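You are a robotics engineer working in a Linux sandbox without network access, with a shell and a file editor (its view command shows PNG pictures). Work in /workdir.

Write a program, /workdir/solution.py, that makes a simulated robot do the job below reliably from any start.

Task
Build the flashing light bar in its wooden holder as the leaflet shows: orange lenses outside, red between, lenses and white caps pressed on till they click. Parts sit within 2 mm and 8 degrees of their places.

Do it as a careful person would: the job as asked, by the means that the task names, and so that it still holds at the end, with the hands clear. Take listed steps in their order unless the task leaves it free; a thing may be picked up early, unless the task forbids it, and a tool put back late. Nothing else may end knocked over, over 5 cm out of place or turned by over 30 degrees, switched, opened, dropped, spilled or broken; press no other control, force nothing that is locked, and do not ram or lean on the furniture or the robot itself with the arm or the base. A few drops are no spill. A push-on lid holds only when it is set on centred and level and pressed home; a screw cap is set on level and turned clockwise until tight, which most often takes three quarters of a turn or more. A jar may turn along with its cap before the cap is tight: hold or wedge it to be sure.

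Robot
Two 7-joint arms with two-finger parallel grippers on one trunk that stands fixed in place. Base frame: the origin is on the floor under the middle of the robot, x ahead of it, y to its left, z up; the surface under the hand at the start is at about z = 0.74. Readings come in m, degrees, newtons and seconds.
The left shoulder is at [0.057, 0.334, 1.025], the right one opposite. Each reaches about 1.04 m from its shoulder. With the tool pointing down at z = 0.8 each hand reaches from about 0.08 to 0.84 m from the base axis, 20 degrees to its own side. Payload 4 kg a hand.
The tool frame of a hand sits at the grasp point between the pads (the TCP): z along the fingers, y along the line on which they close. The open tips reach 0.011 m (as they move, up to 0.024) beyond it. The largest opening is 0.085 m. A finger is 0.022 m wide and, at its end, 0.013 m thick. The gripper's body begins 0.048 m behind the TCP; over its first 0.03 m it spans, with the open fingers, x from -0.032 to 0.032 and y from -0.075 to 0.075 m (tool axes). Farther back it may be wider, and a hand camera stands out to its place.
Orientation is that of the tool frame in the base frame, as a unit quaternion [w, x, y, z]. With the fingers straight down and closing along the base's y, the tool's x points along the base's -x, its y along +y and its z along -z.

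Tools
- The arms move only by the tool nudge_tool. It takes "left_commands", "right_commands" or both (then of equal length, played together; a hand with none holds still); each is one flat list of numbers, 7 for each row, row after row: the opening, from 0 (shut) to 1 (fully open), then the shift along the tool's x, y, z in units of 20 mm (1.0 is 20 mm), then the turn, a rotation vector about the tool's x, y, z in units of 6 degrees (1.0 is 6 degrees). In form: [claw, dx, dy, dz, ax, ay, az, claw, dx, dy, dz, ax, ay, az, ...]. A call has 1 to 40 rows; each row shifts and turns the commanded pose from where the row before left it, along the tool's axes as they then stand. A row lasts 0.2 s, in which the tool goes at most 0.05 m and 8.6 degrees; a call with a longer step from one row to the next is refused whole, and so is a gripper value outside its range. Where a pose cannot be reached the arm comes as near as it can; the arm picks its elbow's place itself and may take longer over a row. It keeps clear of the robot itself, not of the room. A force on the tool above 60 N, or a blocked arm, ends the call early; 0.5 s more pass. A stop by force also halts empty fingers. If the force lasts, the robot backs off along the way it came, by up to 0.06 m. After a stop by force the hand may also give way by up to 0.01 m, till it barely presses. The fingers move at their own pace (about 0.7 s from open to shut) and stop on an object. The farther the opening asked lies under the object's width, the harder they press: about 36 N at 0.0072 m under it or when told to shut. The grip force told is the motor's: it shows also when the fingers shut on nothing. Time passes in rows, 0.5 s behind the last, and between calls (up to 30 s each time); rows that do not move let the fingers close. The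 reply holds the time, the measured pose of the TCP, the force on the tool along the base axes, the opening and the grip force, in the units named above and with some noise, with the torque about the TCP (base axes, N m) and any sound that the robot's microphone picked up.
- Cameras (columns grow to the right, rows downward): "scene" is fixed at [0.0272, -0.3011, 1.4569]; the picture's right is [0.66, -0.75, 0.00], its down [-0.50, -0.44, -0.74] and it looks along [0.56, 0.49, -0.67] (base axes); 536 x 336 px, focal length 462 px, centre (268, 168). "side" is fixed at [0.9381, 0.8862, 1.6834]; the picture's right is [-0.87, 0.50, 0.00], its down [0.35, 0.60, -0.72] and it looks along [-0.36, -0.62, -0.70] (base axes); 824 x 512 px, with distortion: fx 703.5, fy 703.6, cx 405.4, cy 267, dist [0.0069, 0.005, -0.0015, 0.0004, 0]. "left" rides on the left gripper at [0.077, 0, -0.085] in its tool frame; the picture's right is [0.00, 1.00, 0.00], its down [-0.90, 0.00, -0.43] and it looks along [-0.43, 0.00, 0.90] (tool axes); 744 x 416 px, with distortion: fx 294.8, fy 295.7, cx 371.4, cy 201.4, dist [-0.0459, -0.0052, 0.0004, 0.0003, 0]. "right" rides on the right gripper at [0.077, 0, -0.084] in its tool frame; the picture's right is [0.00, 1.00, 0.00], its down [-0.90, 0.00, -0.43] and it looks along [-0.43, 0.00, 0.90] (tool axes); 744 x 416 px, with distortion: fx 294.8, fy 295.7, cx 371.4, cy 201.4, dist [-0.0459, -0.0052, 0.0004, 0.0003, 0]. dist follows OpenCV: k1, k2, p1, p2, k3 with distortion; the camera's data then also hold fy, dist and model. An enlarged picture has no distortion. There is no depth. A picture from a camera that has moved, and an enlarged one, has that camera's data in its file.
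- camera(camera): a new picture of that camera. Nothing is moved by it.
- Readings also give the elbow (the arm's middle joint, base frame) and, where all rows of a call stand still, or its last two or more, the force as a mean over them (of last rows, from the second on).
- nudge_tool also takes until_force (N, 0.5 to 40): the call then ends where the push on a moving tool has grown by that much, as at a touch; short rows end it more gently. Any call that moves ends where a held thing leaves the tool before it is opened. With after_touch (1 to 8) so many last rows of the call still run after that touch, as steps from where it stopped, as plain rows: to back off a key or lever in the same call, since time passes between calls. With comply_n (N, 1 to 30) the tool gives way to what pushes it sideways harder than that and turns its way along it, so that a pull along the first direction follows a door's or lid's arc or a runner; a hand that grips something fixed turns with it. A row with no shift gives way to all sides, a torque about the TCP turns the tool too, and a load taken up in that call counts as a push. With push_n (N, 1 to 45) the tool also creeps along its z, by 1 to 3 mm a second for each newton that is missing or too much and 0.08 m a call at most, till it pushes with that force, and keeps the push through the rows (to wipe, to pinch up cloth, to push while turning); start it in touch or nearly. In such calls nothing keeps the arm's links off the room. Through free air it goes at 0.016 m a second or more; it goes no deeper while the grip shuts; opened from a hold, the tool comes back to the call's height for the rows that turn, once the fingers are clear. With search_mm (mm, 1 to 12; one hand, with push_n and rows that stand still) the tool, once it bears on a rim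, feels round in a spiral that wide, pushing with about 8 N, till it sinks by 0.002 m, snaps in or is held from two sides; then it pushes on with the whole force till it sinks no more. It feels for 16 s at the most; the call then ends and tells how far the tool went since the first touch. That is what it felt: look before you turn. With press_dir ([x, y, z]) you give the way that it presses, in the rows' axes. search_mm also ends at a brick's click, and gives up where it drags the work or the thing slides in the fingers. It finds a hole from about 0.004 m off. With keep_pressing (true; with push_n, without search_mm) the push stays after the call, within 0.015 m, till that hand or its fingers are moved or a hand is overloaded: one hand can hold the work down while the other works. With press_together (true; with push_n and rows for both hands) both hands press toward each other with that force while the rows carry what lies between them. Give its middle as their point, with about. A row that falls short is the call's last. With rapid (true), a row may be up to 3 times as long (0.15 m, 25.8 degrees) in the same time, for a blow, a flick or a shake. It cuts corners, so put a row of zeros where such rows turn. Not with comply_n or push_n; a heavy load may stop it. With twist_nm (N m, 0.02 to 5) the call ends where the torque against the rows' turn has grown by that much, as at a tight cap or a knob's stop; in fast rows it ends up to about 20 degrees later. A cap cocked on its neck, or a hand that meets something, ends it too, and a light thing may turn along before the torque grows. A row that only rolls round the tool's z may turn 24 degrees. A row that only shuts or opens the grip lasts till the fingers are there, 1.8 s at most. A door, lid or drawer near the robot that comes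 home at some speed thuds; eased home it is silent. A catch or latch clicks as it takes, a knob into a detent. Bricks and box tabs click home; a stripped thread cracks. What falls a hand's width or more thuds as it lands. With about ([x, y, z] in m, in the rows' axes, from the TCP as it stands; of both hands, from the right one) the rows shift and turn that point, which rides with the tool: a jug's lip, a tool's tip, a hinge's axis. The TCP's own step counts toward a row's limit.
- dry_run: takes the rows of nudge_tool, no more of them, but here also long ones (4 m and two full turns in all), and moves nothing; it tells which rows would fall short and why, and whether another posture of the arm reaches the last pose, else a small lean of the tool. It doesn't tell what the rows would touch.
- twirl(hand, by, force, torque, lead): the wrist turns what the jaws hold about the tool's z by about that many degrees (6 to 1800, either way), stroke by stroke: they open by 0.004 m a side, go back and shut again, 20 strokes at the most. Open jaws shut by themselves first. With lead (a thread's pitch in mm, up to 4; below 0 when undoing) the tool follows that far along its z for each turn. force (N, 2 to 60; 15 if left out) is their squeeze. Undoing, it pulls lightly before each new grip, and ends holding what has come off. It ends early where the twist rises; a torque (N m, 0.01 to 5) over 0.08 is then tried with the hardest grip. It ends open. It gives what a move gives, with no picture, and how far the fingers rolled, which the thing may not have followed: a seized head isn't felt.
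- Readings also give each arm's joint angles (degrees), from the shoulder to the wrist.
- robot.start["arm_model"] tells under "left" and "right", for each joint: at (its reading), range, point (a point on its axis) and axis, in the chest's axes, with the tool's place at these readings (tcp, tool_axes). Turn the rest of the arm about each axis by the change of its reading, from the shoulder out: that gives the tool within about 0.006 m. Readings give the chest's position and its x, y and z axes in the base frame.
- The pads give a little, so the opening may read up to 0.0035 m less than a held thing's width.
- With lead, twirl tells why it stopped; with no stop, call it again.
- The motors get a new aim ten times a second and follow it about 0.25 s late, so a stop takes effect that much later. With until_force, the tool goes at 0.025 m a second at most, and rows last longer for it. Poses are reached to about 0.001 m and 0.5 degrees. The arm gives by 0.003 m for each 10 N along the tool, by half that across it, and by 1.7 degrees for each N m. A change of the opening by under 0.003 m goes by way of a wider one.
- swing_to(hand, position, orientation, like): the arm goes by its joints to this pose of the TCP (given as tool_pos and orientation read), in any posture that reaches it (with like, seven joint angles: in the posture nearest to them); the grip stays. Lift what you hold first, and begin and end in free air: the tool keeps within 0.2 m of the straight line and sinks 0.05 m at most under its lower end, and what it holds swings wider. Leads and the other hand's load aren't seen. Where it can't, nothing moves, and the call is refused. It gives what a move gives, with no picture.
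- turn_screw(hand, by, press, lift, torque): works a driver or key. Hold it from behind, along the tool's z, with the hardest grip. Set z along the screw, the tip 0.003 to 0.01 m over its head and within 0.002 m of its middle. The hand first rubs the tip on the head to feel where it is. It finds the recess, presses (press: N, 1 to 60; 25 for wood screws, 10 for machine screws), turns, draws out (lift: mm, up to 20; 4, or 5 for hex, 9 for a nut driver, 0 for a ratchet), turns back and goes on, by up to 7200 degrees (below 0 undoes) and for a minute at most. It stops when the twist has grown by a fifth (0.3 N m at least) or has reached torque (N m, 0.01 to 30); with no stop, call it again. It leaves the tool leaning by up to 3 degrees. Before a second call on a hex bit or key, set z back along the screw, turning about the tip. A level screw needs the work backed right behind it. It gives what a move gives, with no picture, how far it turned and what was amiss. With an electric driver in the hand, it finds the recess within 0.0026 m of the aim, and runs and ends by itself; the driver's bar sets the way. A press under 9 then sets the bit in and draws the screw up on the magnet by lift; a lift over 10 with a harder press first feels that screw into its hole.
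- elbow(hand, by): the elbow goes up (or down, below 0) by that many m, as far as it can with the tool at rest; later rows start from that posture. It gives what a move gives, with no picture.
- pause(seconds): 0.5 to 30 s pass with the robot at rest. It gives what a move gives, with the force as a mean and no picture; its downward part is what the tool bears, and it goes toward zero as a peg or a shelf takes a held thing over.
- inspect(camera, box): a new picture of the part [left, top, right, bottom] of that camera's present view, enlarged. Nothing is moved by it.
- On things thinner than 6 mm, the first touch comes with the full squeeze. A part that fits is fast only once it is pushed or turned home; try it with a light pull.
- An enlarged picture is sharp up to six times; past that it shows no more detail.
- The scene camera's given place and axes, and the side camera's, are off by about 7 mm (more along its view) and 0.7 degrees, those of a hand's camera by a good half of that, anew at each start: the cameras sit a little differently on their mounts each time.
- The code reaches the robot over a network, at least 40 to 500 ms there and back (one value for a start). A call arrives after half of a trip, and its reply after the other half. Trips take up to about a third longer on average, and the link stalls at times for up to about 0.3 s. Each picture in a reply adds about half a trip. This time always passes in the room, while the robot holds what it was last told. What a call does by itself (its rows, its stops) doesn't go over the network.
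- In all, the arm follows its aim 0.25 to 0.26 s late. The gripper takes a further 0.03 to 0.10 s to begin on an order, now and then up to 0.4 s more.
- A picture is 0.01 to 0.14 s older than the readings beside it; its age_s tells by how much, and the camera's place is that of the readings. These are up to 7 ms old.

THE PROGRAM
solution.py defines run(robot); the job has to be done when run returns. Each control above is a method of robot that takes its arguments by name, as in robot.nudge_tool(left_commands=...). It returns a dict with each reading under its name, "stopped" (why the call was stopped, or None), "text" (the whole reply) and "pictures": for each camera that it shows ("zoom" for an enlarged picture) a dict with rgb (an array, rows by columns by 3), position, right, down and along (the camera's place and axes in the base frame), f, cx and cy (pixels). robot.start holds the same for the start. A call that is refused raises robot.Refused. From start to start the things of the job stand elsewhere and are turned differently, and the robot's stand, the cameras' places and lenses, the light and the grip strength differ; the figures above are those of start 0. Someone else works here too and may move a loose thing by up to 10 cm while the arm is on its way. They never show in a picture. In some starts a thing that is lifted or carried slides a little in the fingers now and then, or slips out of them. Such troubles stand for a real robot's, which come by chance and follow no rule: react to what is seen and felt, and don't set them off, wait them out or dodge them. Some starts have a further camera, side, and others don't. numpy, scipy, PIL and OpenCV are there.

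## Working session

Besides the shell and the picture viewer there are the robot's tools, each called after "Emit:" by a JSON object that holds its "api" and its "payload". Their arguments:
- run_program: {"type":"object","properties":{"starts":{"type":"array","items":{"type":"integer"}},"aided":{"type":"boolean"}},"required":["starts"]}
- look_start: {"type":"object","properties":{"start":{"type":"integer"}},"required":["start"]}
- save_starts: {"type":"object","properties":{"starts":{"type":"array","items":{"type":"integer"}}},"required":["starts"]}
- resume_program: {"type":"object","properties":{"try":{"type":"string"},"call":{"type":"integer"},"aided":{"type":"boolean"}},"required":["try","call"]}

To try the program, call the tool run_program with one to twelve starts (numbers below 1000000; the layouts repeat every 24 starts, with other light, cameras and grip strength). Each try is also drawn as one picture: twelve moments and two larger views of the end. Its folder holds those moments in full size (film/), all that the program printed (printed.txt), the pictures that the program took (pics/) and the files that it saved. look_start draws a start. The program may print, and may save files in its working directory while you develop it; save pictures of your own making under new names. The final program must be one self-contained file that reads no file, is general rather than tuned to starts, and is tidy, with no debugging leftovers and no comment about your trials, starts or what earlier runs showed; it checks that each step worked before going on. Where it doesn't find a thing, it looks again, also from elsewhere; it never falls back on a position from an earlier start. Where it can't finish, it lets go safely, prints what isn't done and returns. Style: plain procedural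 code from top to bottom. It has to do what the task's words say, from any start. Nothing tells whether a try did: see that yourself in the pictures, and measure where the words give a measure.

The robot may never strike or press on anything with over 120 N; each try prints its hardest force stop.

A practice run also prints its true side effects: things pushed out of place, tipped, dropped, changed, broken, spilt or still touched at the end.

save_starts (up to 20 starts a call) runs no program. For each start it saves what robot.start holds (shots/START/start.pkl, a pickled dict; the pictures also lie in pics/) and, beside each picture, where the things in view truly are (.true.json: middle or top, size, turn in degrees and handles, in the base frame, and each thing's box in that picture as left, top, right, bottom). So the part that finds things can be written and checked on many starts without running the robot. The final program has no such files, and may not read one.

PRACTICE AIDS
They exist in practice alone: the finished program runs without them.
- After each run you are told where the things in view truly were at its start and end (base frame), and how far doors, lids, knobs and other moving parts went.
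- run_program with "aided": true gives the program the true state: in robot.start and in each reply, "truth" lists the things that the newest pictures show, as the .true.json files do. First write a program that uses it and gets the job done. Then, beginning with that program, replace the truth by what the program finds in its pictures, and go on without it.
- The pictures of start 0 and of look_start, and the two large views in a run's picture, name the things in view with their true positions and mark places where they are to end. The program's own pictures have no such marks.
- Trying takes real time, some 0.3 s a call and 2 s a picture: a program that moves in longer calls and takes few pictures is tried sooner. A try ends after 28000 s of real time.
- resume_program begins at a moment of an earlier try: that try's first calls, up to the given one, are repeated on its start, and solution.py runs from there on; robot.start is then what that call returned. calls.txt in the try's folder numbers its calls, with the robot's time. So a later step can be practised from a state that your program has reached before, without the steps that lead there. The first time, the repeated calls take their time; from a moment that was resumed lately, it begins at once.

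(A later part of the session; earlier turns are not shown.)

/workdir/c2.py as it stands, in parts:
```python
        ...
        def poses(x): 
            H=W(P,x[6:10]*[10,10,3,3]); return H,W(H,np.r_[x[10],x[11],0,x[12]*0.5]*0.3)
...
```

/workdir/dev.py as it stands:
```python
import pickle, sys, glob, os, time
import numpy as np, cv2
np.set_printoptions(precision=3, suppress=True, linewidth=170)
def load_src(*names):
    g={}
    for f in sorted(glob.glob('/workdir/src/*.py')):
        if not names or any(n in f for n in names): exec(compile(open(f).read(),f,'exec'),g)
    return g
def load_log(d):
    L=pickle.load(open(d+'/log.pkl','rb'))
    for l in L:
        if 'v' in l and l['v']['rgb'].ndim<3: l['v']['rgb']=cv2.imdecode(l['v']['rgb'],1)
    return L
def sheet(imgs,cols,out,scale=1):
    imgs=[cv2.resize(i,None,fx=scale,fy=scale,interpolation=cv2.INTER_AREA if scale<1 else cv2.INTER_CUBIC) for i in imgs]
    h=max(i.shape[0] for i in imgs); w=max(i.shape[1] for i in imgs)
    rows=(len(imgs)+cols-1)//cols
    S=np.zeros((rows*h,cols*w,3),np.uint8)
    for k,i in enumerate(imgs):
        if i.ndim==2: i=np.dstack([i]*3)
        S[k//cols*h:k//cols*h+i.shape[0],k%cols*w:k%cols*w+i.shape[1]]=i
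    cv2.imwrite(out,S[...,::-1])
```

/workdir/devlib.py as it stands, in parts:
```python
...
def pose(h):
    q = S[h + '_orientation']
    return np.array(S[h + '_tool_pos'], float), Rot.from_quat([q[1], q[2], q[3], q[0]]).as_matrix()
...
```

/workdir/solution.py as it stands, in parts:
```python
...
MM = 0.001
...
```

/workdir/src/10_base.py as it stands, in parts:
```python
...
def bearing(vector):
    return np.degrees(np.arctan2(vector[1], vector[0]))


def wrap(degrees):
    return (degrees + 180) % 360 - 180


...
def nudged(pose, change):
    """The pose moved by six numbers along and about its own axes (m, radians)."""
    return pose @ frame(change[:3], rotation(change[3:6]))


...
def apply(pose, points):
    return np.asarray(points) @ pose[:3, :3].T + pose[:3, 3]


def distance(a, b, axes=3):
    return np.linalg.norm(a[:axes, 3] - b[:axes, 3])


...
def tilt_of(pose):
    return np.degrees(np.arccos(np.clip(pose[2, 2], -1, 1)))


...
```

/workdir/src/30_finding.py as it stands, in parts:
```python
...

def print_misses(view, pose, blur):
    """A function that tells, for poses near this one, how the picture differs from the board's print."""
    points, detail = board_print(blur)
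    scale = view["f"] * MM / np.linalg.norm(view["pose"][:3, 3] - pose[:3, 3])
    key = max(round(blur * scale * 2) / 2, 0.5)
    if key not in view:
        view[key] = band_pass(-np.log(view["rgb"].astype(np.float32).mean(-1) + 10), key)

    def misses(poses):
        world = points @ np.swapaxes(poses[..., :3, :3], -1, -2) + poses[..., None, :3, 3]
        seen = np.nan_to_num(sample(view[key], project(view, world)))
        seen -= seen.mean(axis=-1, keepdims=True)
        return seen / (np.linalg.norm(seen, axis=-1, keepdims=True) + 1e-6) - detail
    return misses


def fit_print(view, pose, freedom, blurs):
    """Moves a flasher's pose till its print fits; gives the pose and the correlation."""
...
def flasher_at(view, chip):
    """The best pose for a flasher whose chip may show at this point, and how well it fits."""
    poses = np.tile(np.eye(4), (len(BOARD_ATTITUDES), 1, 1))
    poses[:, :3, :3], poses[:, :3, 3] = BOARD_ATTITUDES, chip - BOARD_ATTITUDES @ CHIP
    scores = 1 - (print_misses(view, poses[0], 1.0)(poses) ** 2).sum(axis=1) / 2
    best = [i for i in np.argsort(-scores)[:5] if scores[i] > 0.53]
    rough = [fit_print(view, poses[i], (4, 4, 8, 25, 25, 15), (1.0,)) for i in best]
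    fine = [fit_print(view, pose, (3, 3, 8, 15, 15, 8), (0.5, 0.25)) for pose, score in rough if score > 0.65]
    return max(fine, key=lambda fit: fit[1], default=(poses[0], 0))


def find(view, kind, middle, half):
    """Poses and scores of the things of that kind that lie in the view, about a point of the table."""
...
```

View /workdir/tmp/a.png

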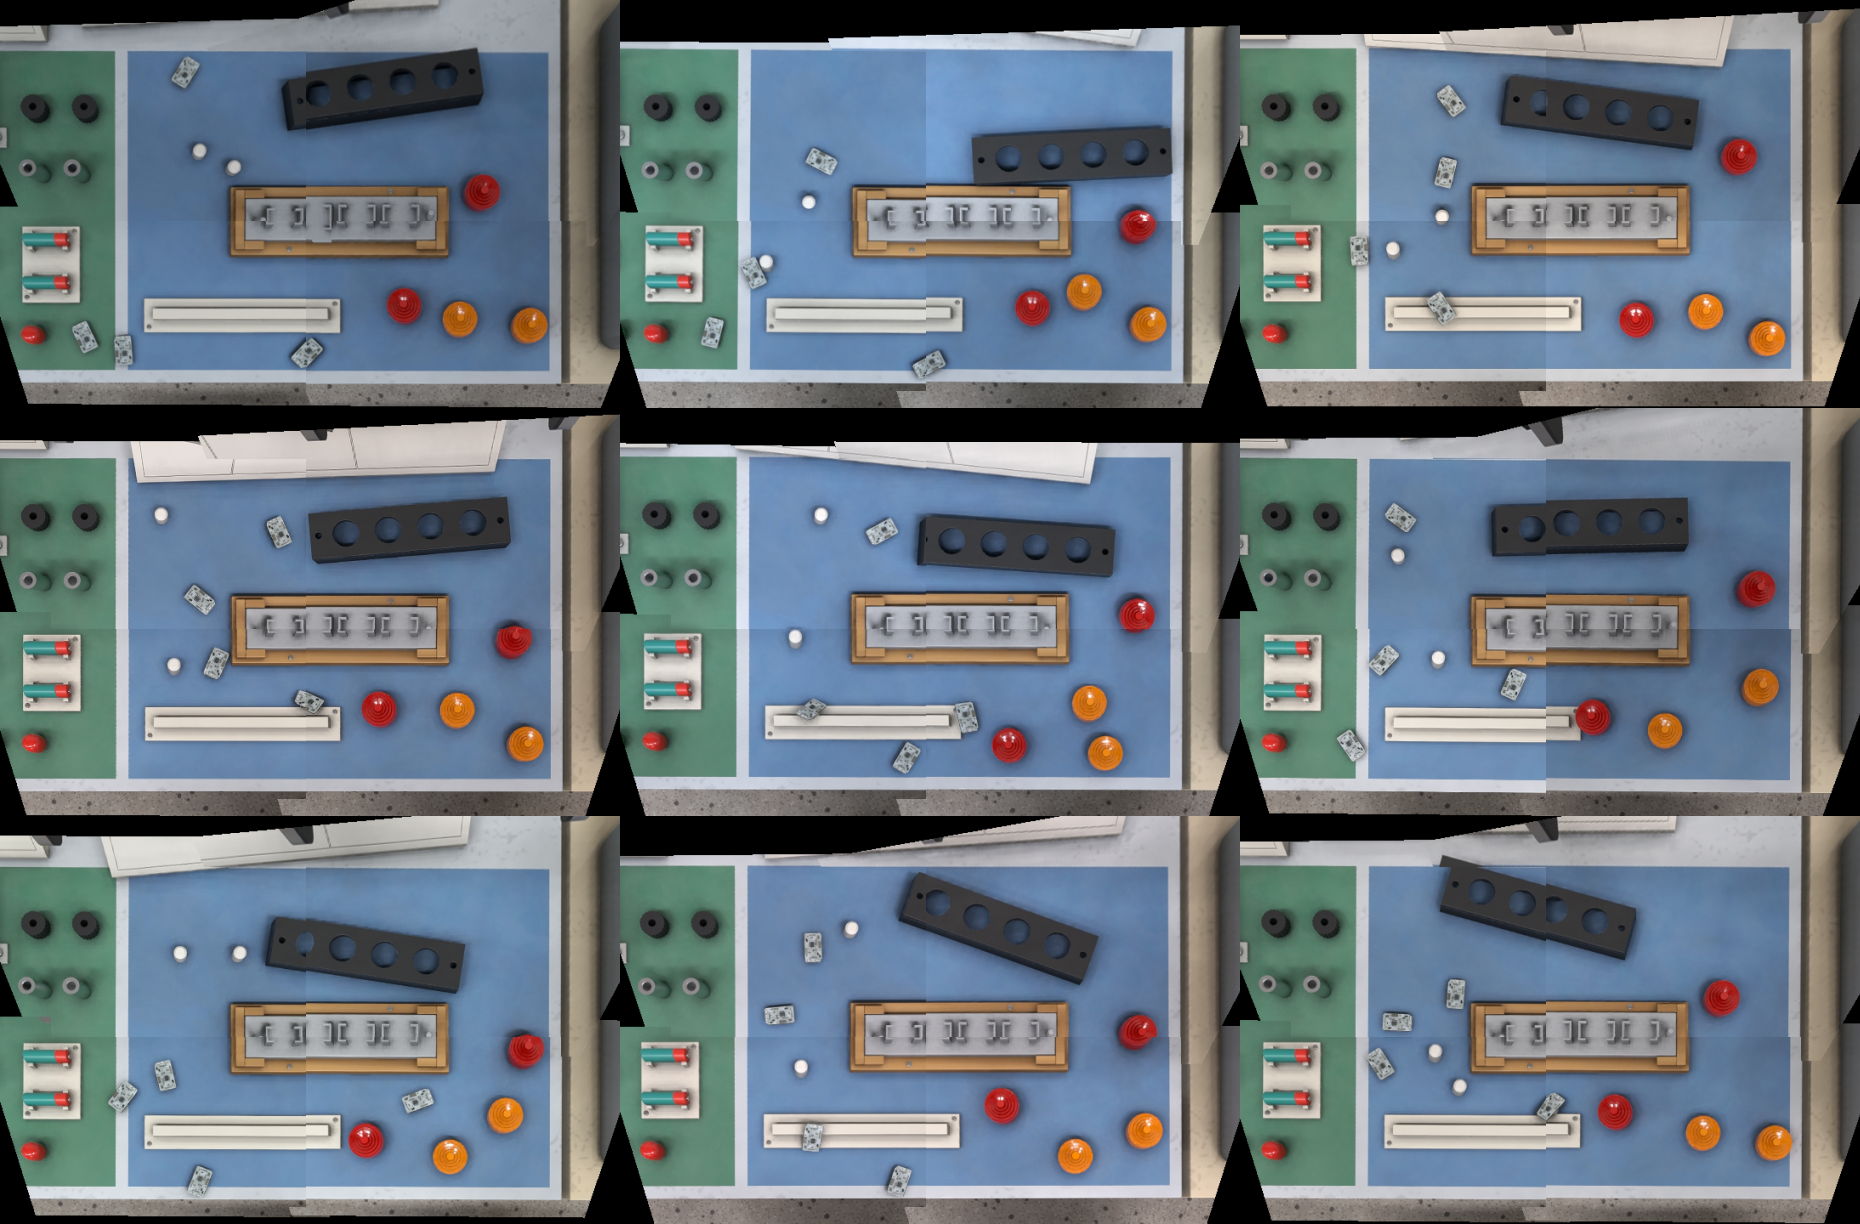

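```bash
cd /workdir && cat > f2.py <<'E'
from dev import *
G=load_src('10_','20_','30_'); globals().update(G)
CAL=pickle.load(open('tmp/cal.pkl','rb'))
tag=sys.argv[1]
for d in ['runs/011_start1']+sorted(glob.glob('runs/012*')):
    L=load_log(d); fix,H=CAL[d,'left']; c=L[0]['c']; off=H[:3,3]-[c[0],c[1],.74]
    T={tuple(t['centre']):t for l in L for t in l['truth'] or [] if t['name']=='flasher unit'}
    s='';t0=time.time()
    for l in [l for l in L if l['tag']==tag]:
        v=l['v']; v['pose']=nudged(v['given'],fix)
        mid=np.r_[(l['t'] if tag=='survey' else l['t']['centre'])[:2],H[2,3]]
        for Q,q in find(v,'flasher',mid,(0.125,0.19) if tag=='survey' else (0.025,0.025)):
            cen=apply(Q,[0,0,.003]); t=min(T.values(),key=lambda t:np.linalg.norm(cen-t['centre']))
            e=(cen-off-t['centre'])/MM
            s+=' [%.2f %s t%.0f/%d]'%(q,'%.1f %.1f %.1f'%tuple(e) if np.linalg.norm(e)<15 and abs(wrap(bearing(Q[:,0])-t['yaw']))<10 else 'FALSE',tilt_of(Q),t['tilt'])
    print(d[9:],'%.1fs'%(time.time()-t0),s)
E
python f2.py 'flasher unit'; python f2.py survey; grep -n "stopped\|heard" runs/009_start0/printed.txt | head; head -c 1500 runs/009_start0/calls.txt
```

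```text
start1 3.2s  [0.92 -0.2 -0.2 -0.2 t1/0] [0.92 0.3 -0.4 -0.4 t1/0] [0.93 -0.2 -0.2 -0.4 t1/0] [0.93 -0.2 -0.5 0.1 t1/0]
start10 3.0s  [0.92 -0.3 -0.5 -0.4 t1/0] [0.92 0.1 -0.1 -0.4 t1/0] [0.92 0.1 -0.7 -0.2 t1/0] [0.92 0.5 0.1 -0.9 t1/0]
start2 3.8s  [0.92 0.2 -0.3 -0.4 t1/0] [0.93 -0.1 -0.3 0.2 t1/0] [0.93 -0.1 -0.5 -0.1 t1/0] [0.93 -0.3 0.3 -0.3 t1/0] [0.93 -0.3 0.2 0.4 t1/0]
start4 4.0s  [0.93 0.2 0.4 0.8 t1/0] [0.93 0.4 -0.4 0.1 t1/0] [0.90 0.6 -0.3 -1.1 t17/17] [0.93 0.1 -0.3 -0.5 t17/17] [0.93 -0.0 -0.4 -0.4 t2/0]
start5 4.2s  [0.92 -0.9 0.6 -0.7 t1/0] [0.57 FALSE t65/34] [0.88 -0.6 -0.2 -1.2 t34/34] [0.90 -0.1 0.2 -1.4 t13/14] [0.93 -0.5 0.1 -0.2 t11/14] [0.93 -0.5 -0.1 -0.7 t1/0]
start6 2.8s  [0.93 -0.3 0.6 0.1 t1/0] [0.93 0.5 0.1 -0.2 t2/0] [0.93 0.6 0.7 -0.1 t1/0] [0.93 -0.2 0.2 0.2 t2/0]
start7 3.0s  [0.93 0.2 0.1 -0.2 t2/0] [0.93 -0.0 0.4 -0.9 t3/0] [0.93 -0.4 0.1 0.3 t2/0] [0.93 0.0 -0.6 0.6 t2/0]
start8 4.0s  [0.91 0.1 -0.1 -1.3 t41/41] [0.90 0.1 0.3 -2.0 t41/41] [0.93 -0.2 -1.0 -0.8 t1/0] [0.93 -0.0 -0.0 -0.3 t1/0] [0.93 0.2 -0.5 -0.3 t1/0]
start9 3.6s  [0.93 -0.2 0.3 0.0 t1/0] [0.90 0.1 -0.4 0.1 t14/14] [0.93 0.2 -0.1 -0.3 t14/14] [0.93 -0.1 -0.3 -0.3 t1/0] [0.93 0.8 0.6 -0.5 t2/0]
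start1 14.0s  [0.79 -0.4 -0.4 -0.2 t0/0] [0.77 0.3 0.5 -1.3 t0/0] [0.76 0.5 0.4 -0.6 t0/0] [0.74 0.2 -0.1 -0.0 t0/0] [0.57 1.5 0.1 -2.4 t0/0]
start10 16.5s  [0.73 0.7 -0.6 -0.4 t0/0] [0.74 -1.6 0.4 -0.3 t0/0] [0.69 0.8 -0.9 -0.2 t1/0] [0.62 0.8 -0.8 -2.4 t0/0] [0.69 0.1 0.2 -1.0 t1/0]
start2 14.0s  [0.77 0.0 0.2 0.2 t0/0] [0.64 -0.5 0.1 0.8 t0/0] [0.77 0.1 -0.2 0.0 t1/0] [0.68 0.3 0.6 -0.5 t1/0]
start4 13.7s  [0.71 -0.3 -1.0 0.9 t1/0] [0.69 -0.3 -1.5 1.2 t18/17] [0.71 -0.5 -0.1 1.0 t1/0] [0.67 -0.2 0.0 0.2 t18/17] [0.86 -0.3 -0.3 -0.1 t5/0] [0.75 -0.2 0.5 -0.1 t0/0]
start5 20.0s  [0.75 -0.1 -0.3 0.1 t0/0] [0.71 -0.6 -0.5 1.1 t13/14] [0.78 -0.7 0.7 -0.9 t1/0] [0.59 -0.6 -0.2 -0.4 t34/34] [0.70 -0.1 -0.2 -1.2 t0/0]
start6 18.7s  [0.71 1.1 -0.7 0.5 t1/0] [0.82 0.4 -0.1 1.1 t1/0] [0.70 -2.0 1.2 1.7 t1/0] [0.70 0.3 -0.9 -0.1 t0/0] [0.70 0.4 -0.2 0.0 t0/0]
start7 22.1s  [0.72 -0.2 0.0 -0.7 t0/0] [0.84 -0.5 0.3 0.7 t9/0] [0.73 0.2 0.3 -0.2 t0/0] [0.68 -0.0 -0.5 -0.2 t1/0]
start8 18.4s  [0.60 0.1 0.7 -1.0 t0/0] [0.80 0.5 0.8 -0.4 t1/0] [0.73 0.2 0.3 -0.6 t41/41] [0.80 -0.3 -0.6 0.0 t1/0] [0.67 0.6 -0.2 -1.4 t1/0]
start9 18.1s  [0.65 0.7 -1.3 1.3 t15/14] [0.68 -1.6 1.3 2.1 t14/14] [0.65 0.1 -0.3 -0.3 t0/0] [0.83 1.1 0.5 -0.2 t4/0] [0.77 -0.2 0.9 1.1 t1/0]
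4:flasher down t 26.5 p [574.2  79.2 779.8] F [0.2, 0.8, 0.8] T [0.01, 0.04, -0.02] w 0.021 35.0 ["stopped in row 7 (left hand): the force on the tool changed by as much as was asked; the commanded pose now lies on the row's line, as far along as th"] {}
10:cover down t 50.4 p [573.   55.2 785.2] F [0.9, -0.6, 2.1] T [-0.18, 0.01, 0.07] w 0.0519 31.9 ["stopped in row 8 (left hand): the force on the tool changed by as much as was asked; the commanded pose now lies on the row's line, as far along as th"] {}
25:cap down t 88.3 p [575.4 161.  806.1] F [-0.1, -1.2, 0.0] T [-0.01, 0.01, 0.01] w 0.0147 32.3 ["stopped in row 4 (left hand): the force on the tool changed by as much as was asked; the commanded pose now lies on the row's line, as far along as th"] {}
28:push 14 t 91.5 p [575.5 157.5 798.4] F [1.1, -2.1, 3.0] T [0.05, -0.01, -0.01] w 0.0147 32.6 ['heard: snap'] {'heard': 'snap'}
36:lens down t 114.0 p [575.1  32.8 792.7] F [0.4, 0.4, 0.7] T [0.01, 0.0, -0.01] w 0.0391 35.0 ["stopped in row 7 (left hand): the force on the tool changed by as much as was asked; the commanded pose now lies on the row's line, as far along as th"] {}
1 2.4 s nudge_tool
2 6.3 s nudge_tool
3 7.9 s nudge_tool
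4 8.8 s nudge_tool
5 9.6 s nudge_tool
6 10.5 s nudge_tool
7 11.3 s nudge_tool
8 12.3 s nudge_tool
9 13.2 s nudge_tool
10 14.1 s nudge_tool
11 14.9 s nudge_tool
12 16.6 s nudge_tool
13 18.0 s nudge_tool
14 20.6 s nudge_tool
15 22.6 s nudge_tool
16 23.4 s nudge_tool
17 24.3 s nudge_tool
18 24.4 s inspect
19 26.5 s nudge_tool
20 26.7 s inspect
21 27.8 s nudge_tool
22 29.8 s nudge_tool
23 29.9 s inspect
24 32.0 s nudge_tool
25 33.9 s nudge_tool
26 34.7 s nudge_tool
27 35.7 s nudge_tool
28 36.7 s nudge_tool
29 38.3 s nudge_tool
30 39.3 s nudge_tool
31 40.2 s nudge_tool
32 41.0 s nudge_tool
33 42.3 s nudge_tool
34 43.5 s nudge_tool
35 43.7 s camera
36 45.1 s nudge_tool
37 46.2 s nudge_tool
38 47.0 s nudge_tool
39 47.9 s nudge_tool
40 48.0 s camera
41 50.4 s nudge_tool
42 68.4 s nudge_tool
43 68.6 s camera
44 70.1 s nudge_tool
45 71.3 s nudge_tool
46 73.8 s nudge_tool
47 75.7 s nudge_tool
48 76.5 s nudge_tool
49 77.6 s nudge_tool
50 78.9 s nudge_tool
51 81.3 s nudge_tool
52 82.3 s nudge_tool
53 83.2 s nudge_tool
54 84.0 s nudge_tool
55 84.8 s nudge_tool
56 85.7 s nudge_tool
57 86.5 s nudge_tool
58 86.7 s inspect
59 88.3 s nudge_tool
60 88.5 s inspect
61 90.1 s nudge_tool
62 91.5 s nudge_tool
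63 93.0 s nudge_tool
64 94.4 s nudge_tool
65 94.5 s inspect
66 96.5 s nudge_tool
67 97.8 s nudge_tool
68 99.6 s nudge_tool
69 102.0 s nudge_tool
70 102.8 s nudge_tool
71 103.7 s nudge_tool
72 104.7 s nudge_tool
73 105.6 s nudge_tool
74 107
```

```bash
cd /workdir && python - <<'E'
s=open('src/30_finding.py').read()
s=s.replace('''    fine = [fit_print(view, pose, (3, 3, 8, 15, 15, 8), (0.5, 0.25)) for pose, score in rough if score > 0.65]
''','''    blurs = (0.5, 0.25) if pixels_per_mm(view, poses[0]) > 3.5 else (0.5,)
    fine = [fit_print(view, pose, (3, 3, 8, 15, 15, 8), blurs) for pose, score in rough if score > 0.65]
''')
s=s.replace('''    scale = view["f"] * MM / np.linalg.norm(view["pose"][:3, 3] - pose[:3, 3])
    key = max(round(blur * scale * 2) / 2, 0.5)
''','''    key = max(round(blur * pixels_per_mm(view, pose) * 2) / 2, 0.5)
''')
s=s.replace('''def print_misses(''','''def pixels_per_mm(view, pose):
    return view["f"] * MM / distance(view["pose"], pose)


def print_misses(''')
open('src/30_finding.py','w').write(s)
E
python f2.py survey; python f2.py 'flasher unit' | cut -c1-150 | head -5
```

```text
start1 12.2s  [0.84 -0.2 0.3 -1.5 t2/0] [0.86 0.7 0.6 -2.2 t4/0] [0.86 0.4 -0.4 -3.1 t1/0] [0.85 1.3 2.6 -7.2 t4/0] [0.86 2.0 0.0 -3.2 t1/0]
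start10 12.0s  [0.85 0.8 1.1 -3.8 t2/0] [0.86 -1.5 -0.7 -2.6 t1/0] [0.82 1.4 -0.1 -3.2 t4/0] [0.81 3.0 0.2 -7.5 t4/0] [0.84 -0.0 0.1 -1.5 t6/0]
start2 10.6s  [0.87 0.3 0.2 -0.8 t3/0] [0.81 0.3 0.6 -1.1 t1/0] [0.86 0.6 -0.5 -2.9 t6/0] [0.83 1.2 0.3 -2.9 t3/0]
start4 10.4s  [0.73 0.4 -0.2 -0.7 t1/0] [0.76 -0.2 -1.4 1.0 t18/17] [0.82 1.9 -0.9 -3.9 t1/0] [0.78 0.1 -0.6 -1.1 t17/17] [0.85 0.0 0.2 -1.1 t1/0] [0.85 -0.2 -0.7 0.6 t16/0]
start5 11.7s  [0.85 0.8 1.2 -3.6 t14/14] [0.75 -0.2 -0.9 1.1 t1/0] [0.85 -0.6 0.3 -2.1 t2/0] [0.75 -0.3 -0.3 -1.8 t33/34] [0.83 1.6 -1.8 -6.1 t2/0]
start6 9.4s  [0.80 1.3 -0.5 -0.0 t1/0] [0.87 0.8 0.9 -2.5 t1/0] [0.82 -0.2 -0.7 -3.2 t1/0] [0.82 1.6 -0.6 -2.9 t3/0] [0.83 1.8 0.0 -3.2 t2/0]
start7 9.5s  [0.84 0.0 0.0 -1.6 t3/0] [0.86 -0.6 0.2 0.6 t13/0] [0.84 1.2 0.7 -2.8 t4/0] [0.83 2.6 -0.1 -5.9 t3/0]
start8 11.2s  [0.74 0.1 -0.6 0.5 t3/0] [0.88 0.5 0.5 -1.2 t1/0] [0.86 1.0 0.1 -4.1 t40/41] [0.85 -0.5 -0.4 -0.8 t9/0] [0.84 1.6 -0.2 -4.7 t3/0]
start9 10.1s  [0.82 1.1 -0.7 -0.1 t14/14] [0.82 -1.4 1.0 1.4 t14/14] [0.80 1.9 0.3 -4.0 t2/0] [0.72 0.5 -0.1 -1.8 t5/0] [0.86 0.9 0.5 -1.2 t4/0] [0.85 0.9 0.1 -3.9 t4/0]
start1 3.1s  [0.92 -0.2 -0.2 -0.2 t1/0] [0.92 0.3 -0.4 -0.4 t1/0] [0.93 -0.2 -0.2 -0.4 t1/0] [0.93 -0.2 -0.5 0.1 t1/0]
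start10 3.0s  [0.92 -0.3 -0.5 -0.4 t1/0] [0.92 0.1 -0.1 -0.4 t1/0] [0.92 0.1 -0.7 -0.2 t1/0] [0.92 0.5 0.1 -0.9 t1/0]
start2 3.7s  [0.92 0.2 -0.3 -0.4 t1/0] [0.93 -0.1 -0.3 0.2 t1/0] [0.93 -0.1 -0.5 -0.1 t1/0] [0.93 -0.3 0.3 -0.3 t1/0] [0.93 -0.3 0.2 0.4 t1/0]
start4 3.9s  [0.93 0.2 0.4 0.8 t1/0] [0.93 0.4 -0.4 0.1 t1/0] [0.90 0.6 -0.3 -1.1 t17/17] [0.93 0.1 -0.3 -0.5 t17/17] [0.93 -0.0 -0.4 -0.4 t2/0]
start5 4.1s  [0.92 -0.9 0.6 -0.7 t1/0] [0.57 FALSE t65/34] [0.88 -0.6 -0.2 -1.2 t34/34] [0.90 -0.1 0.2 -1.4 t13/14] [0.93 -0.5 0.1 -0.2 t11/14] [0.93 
```

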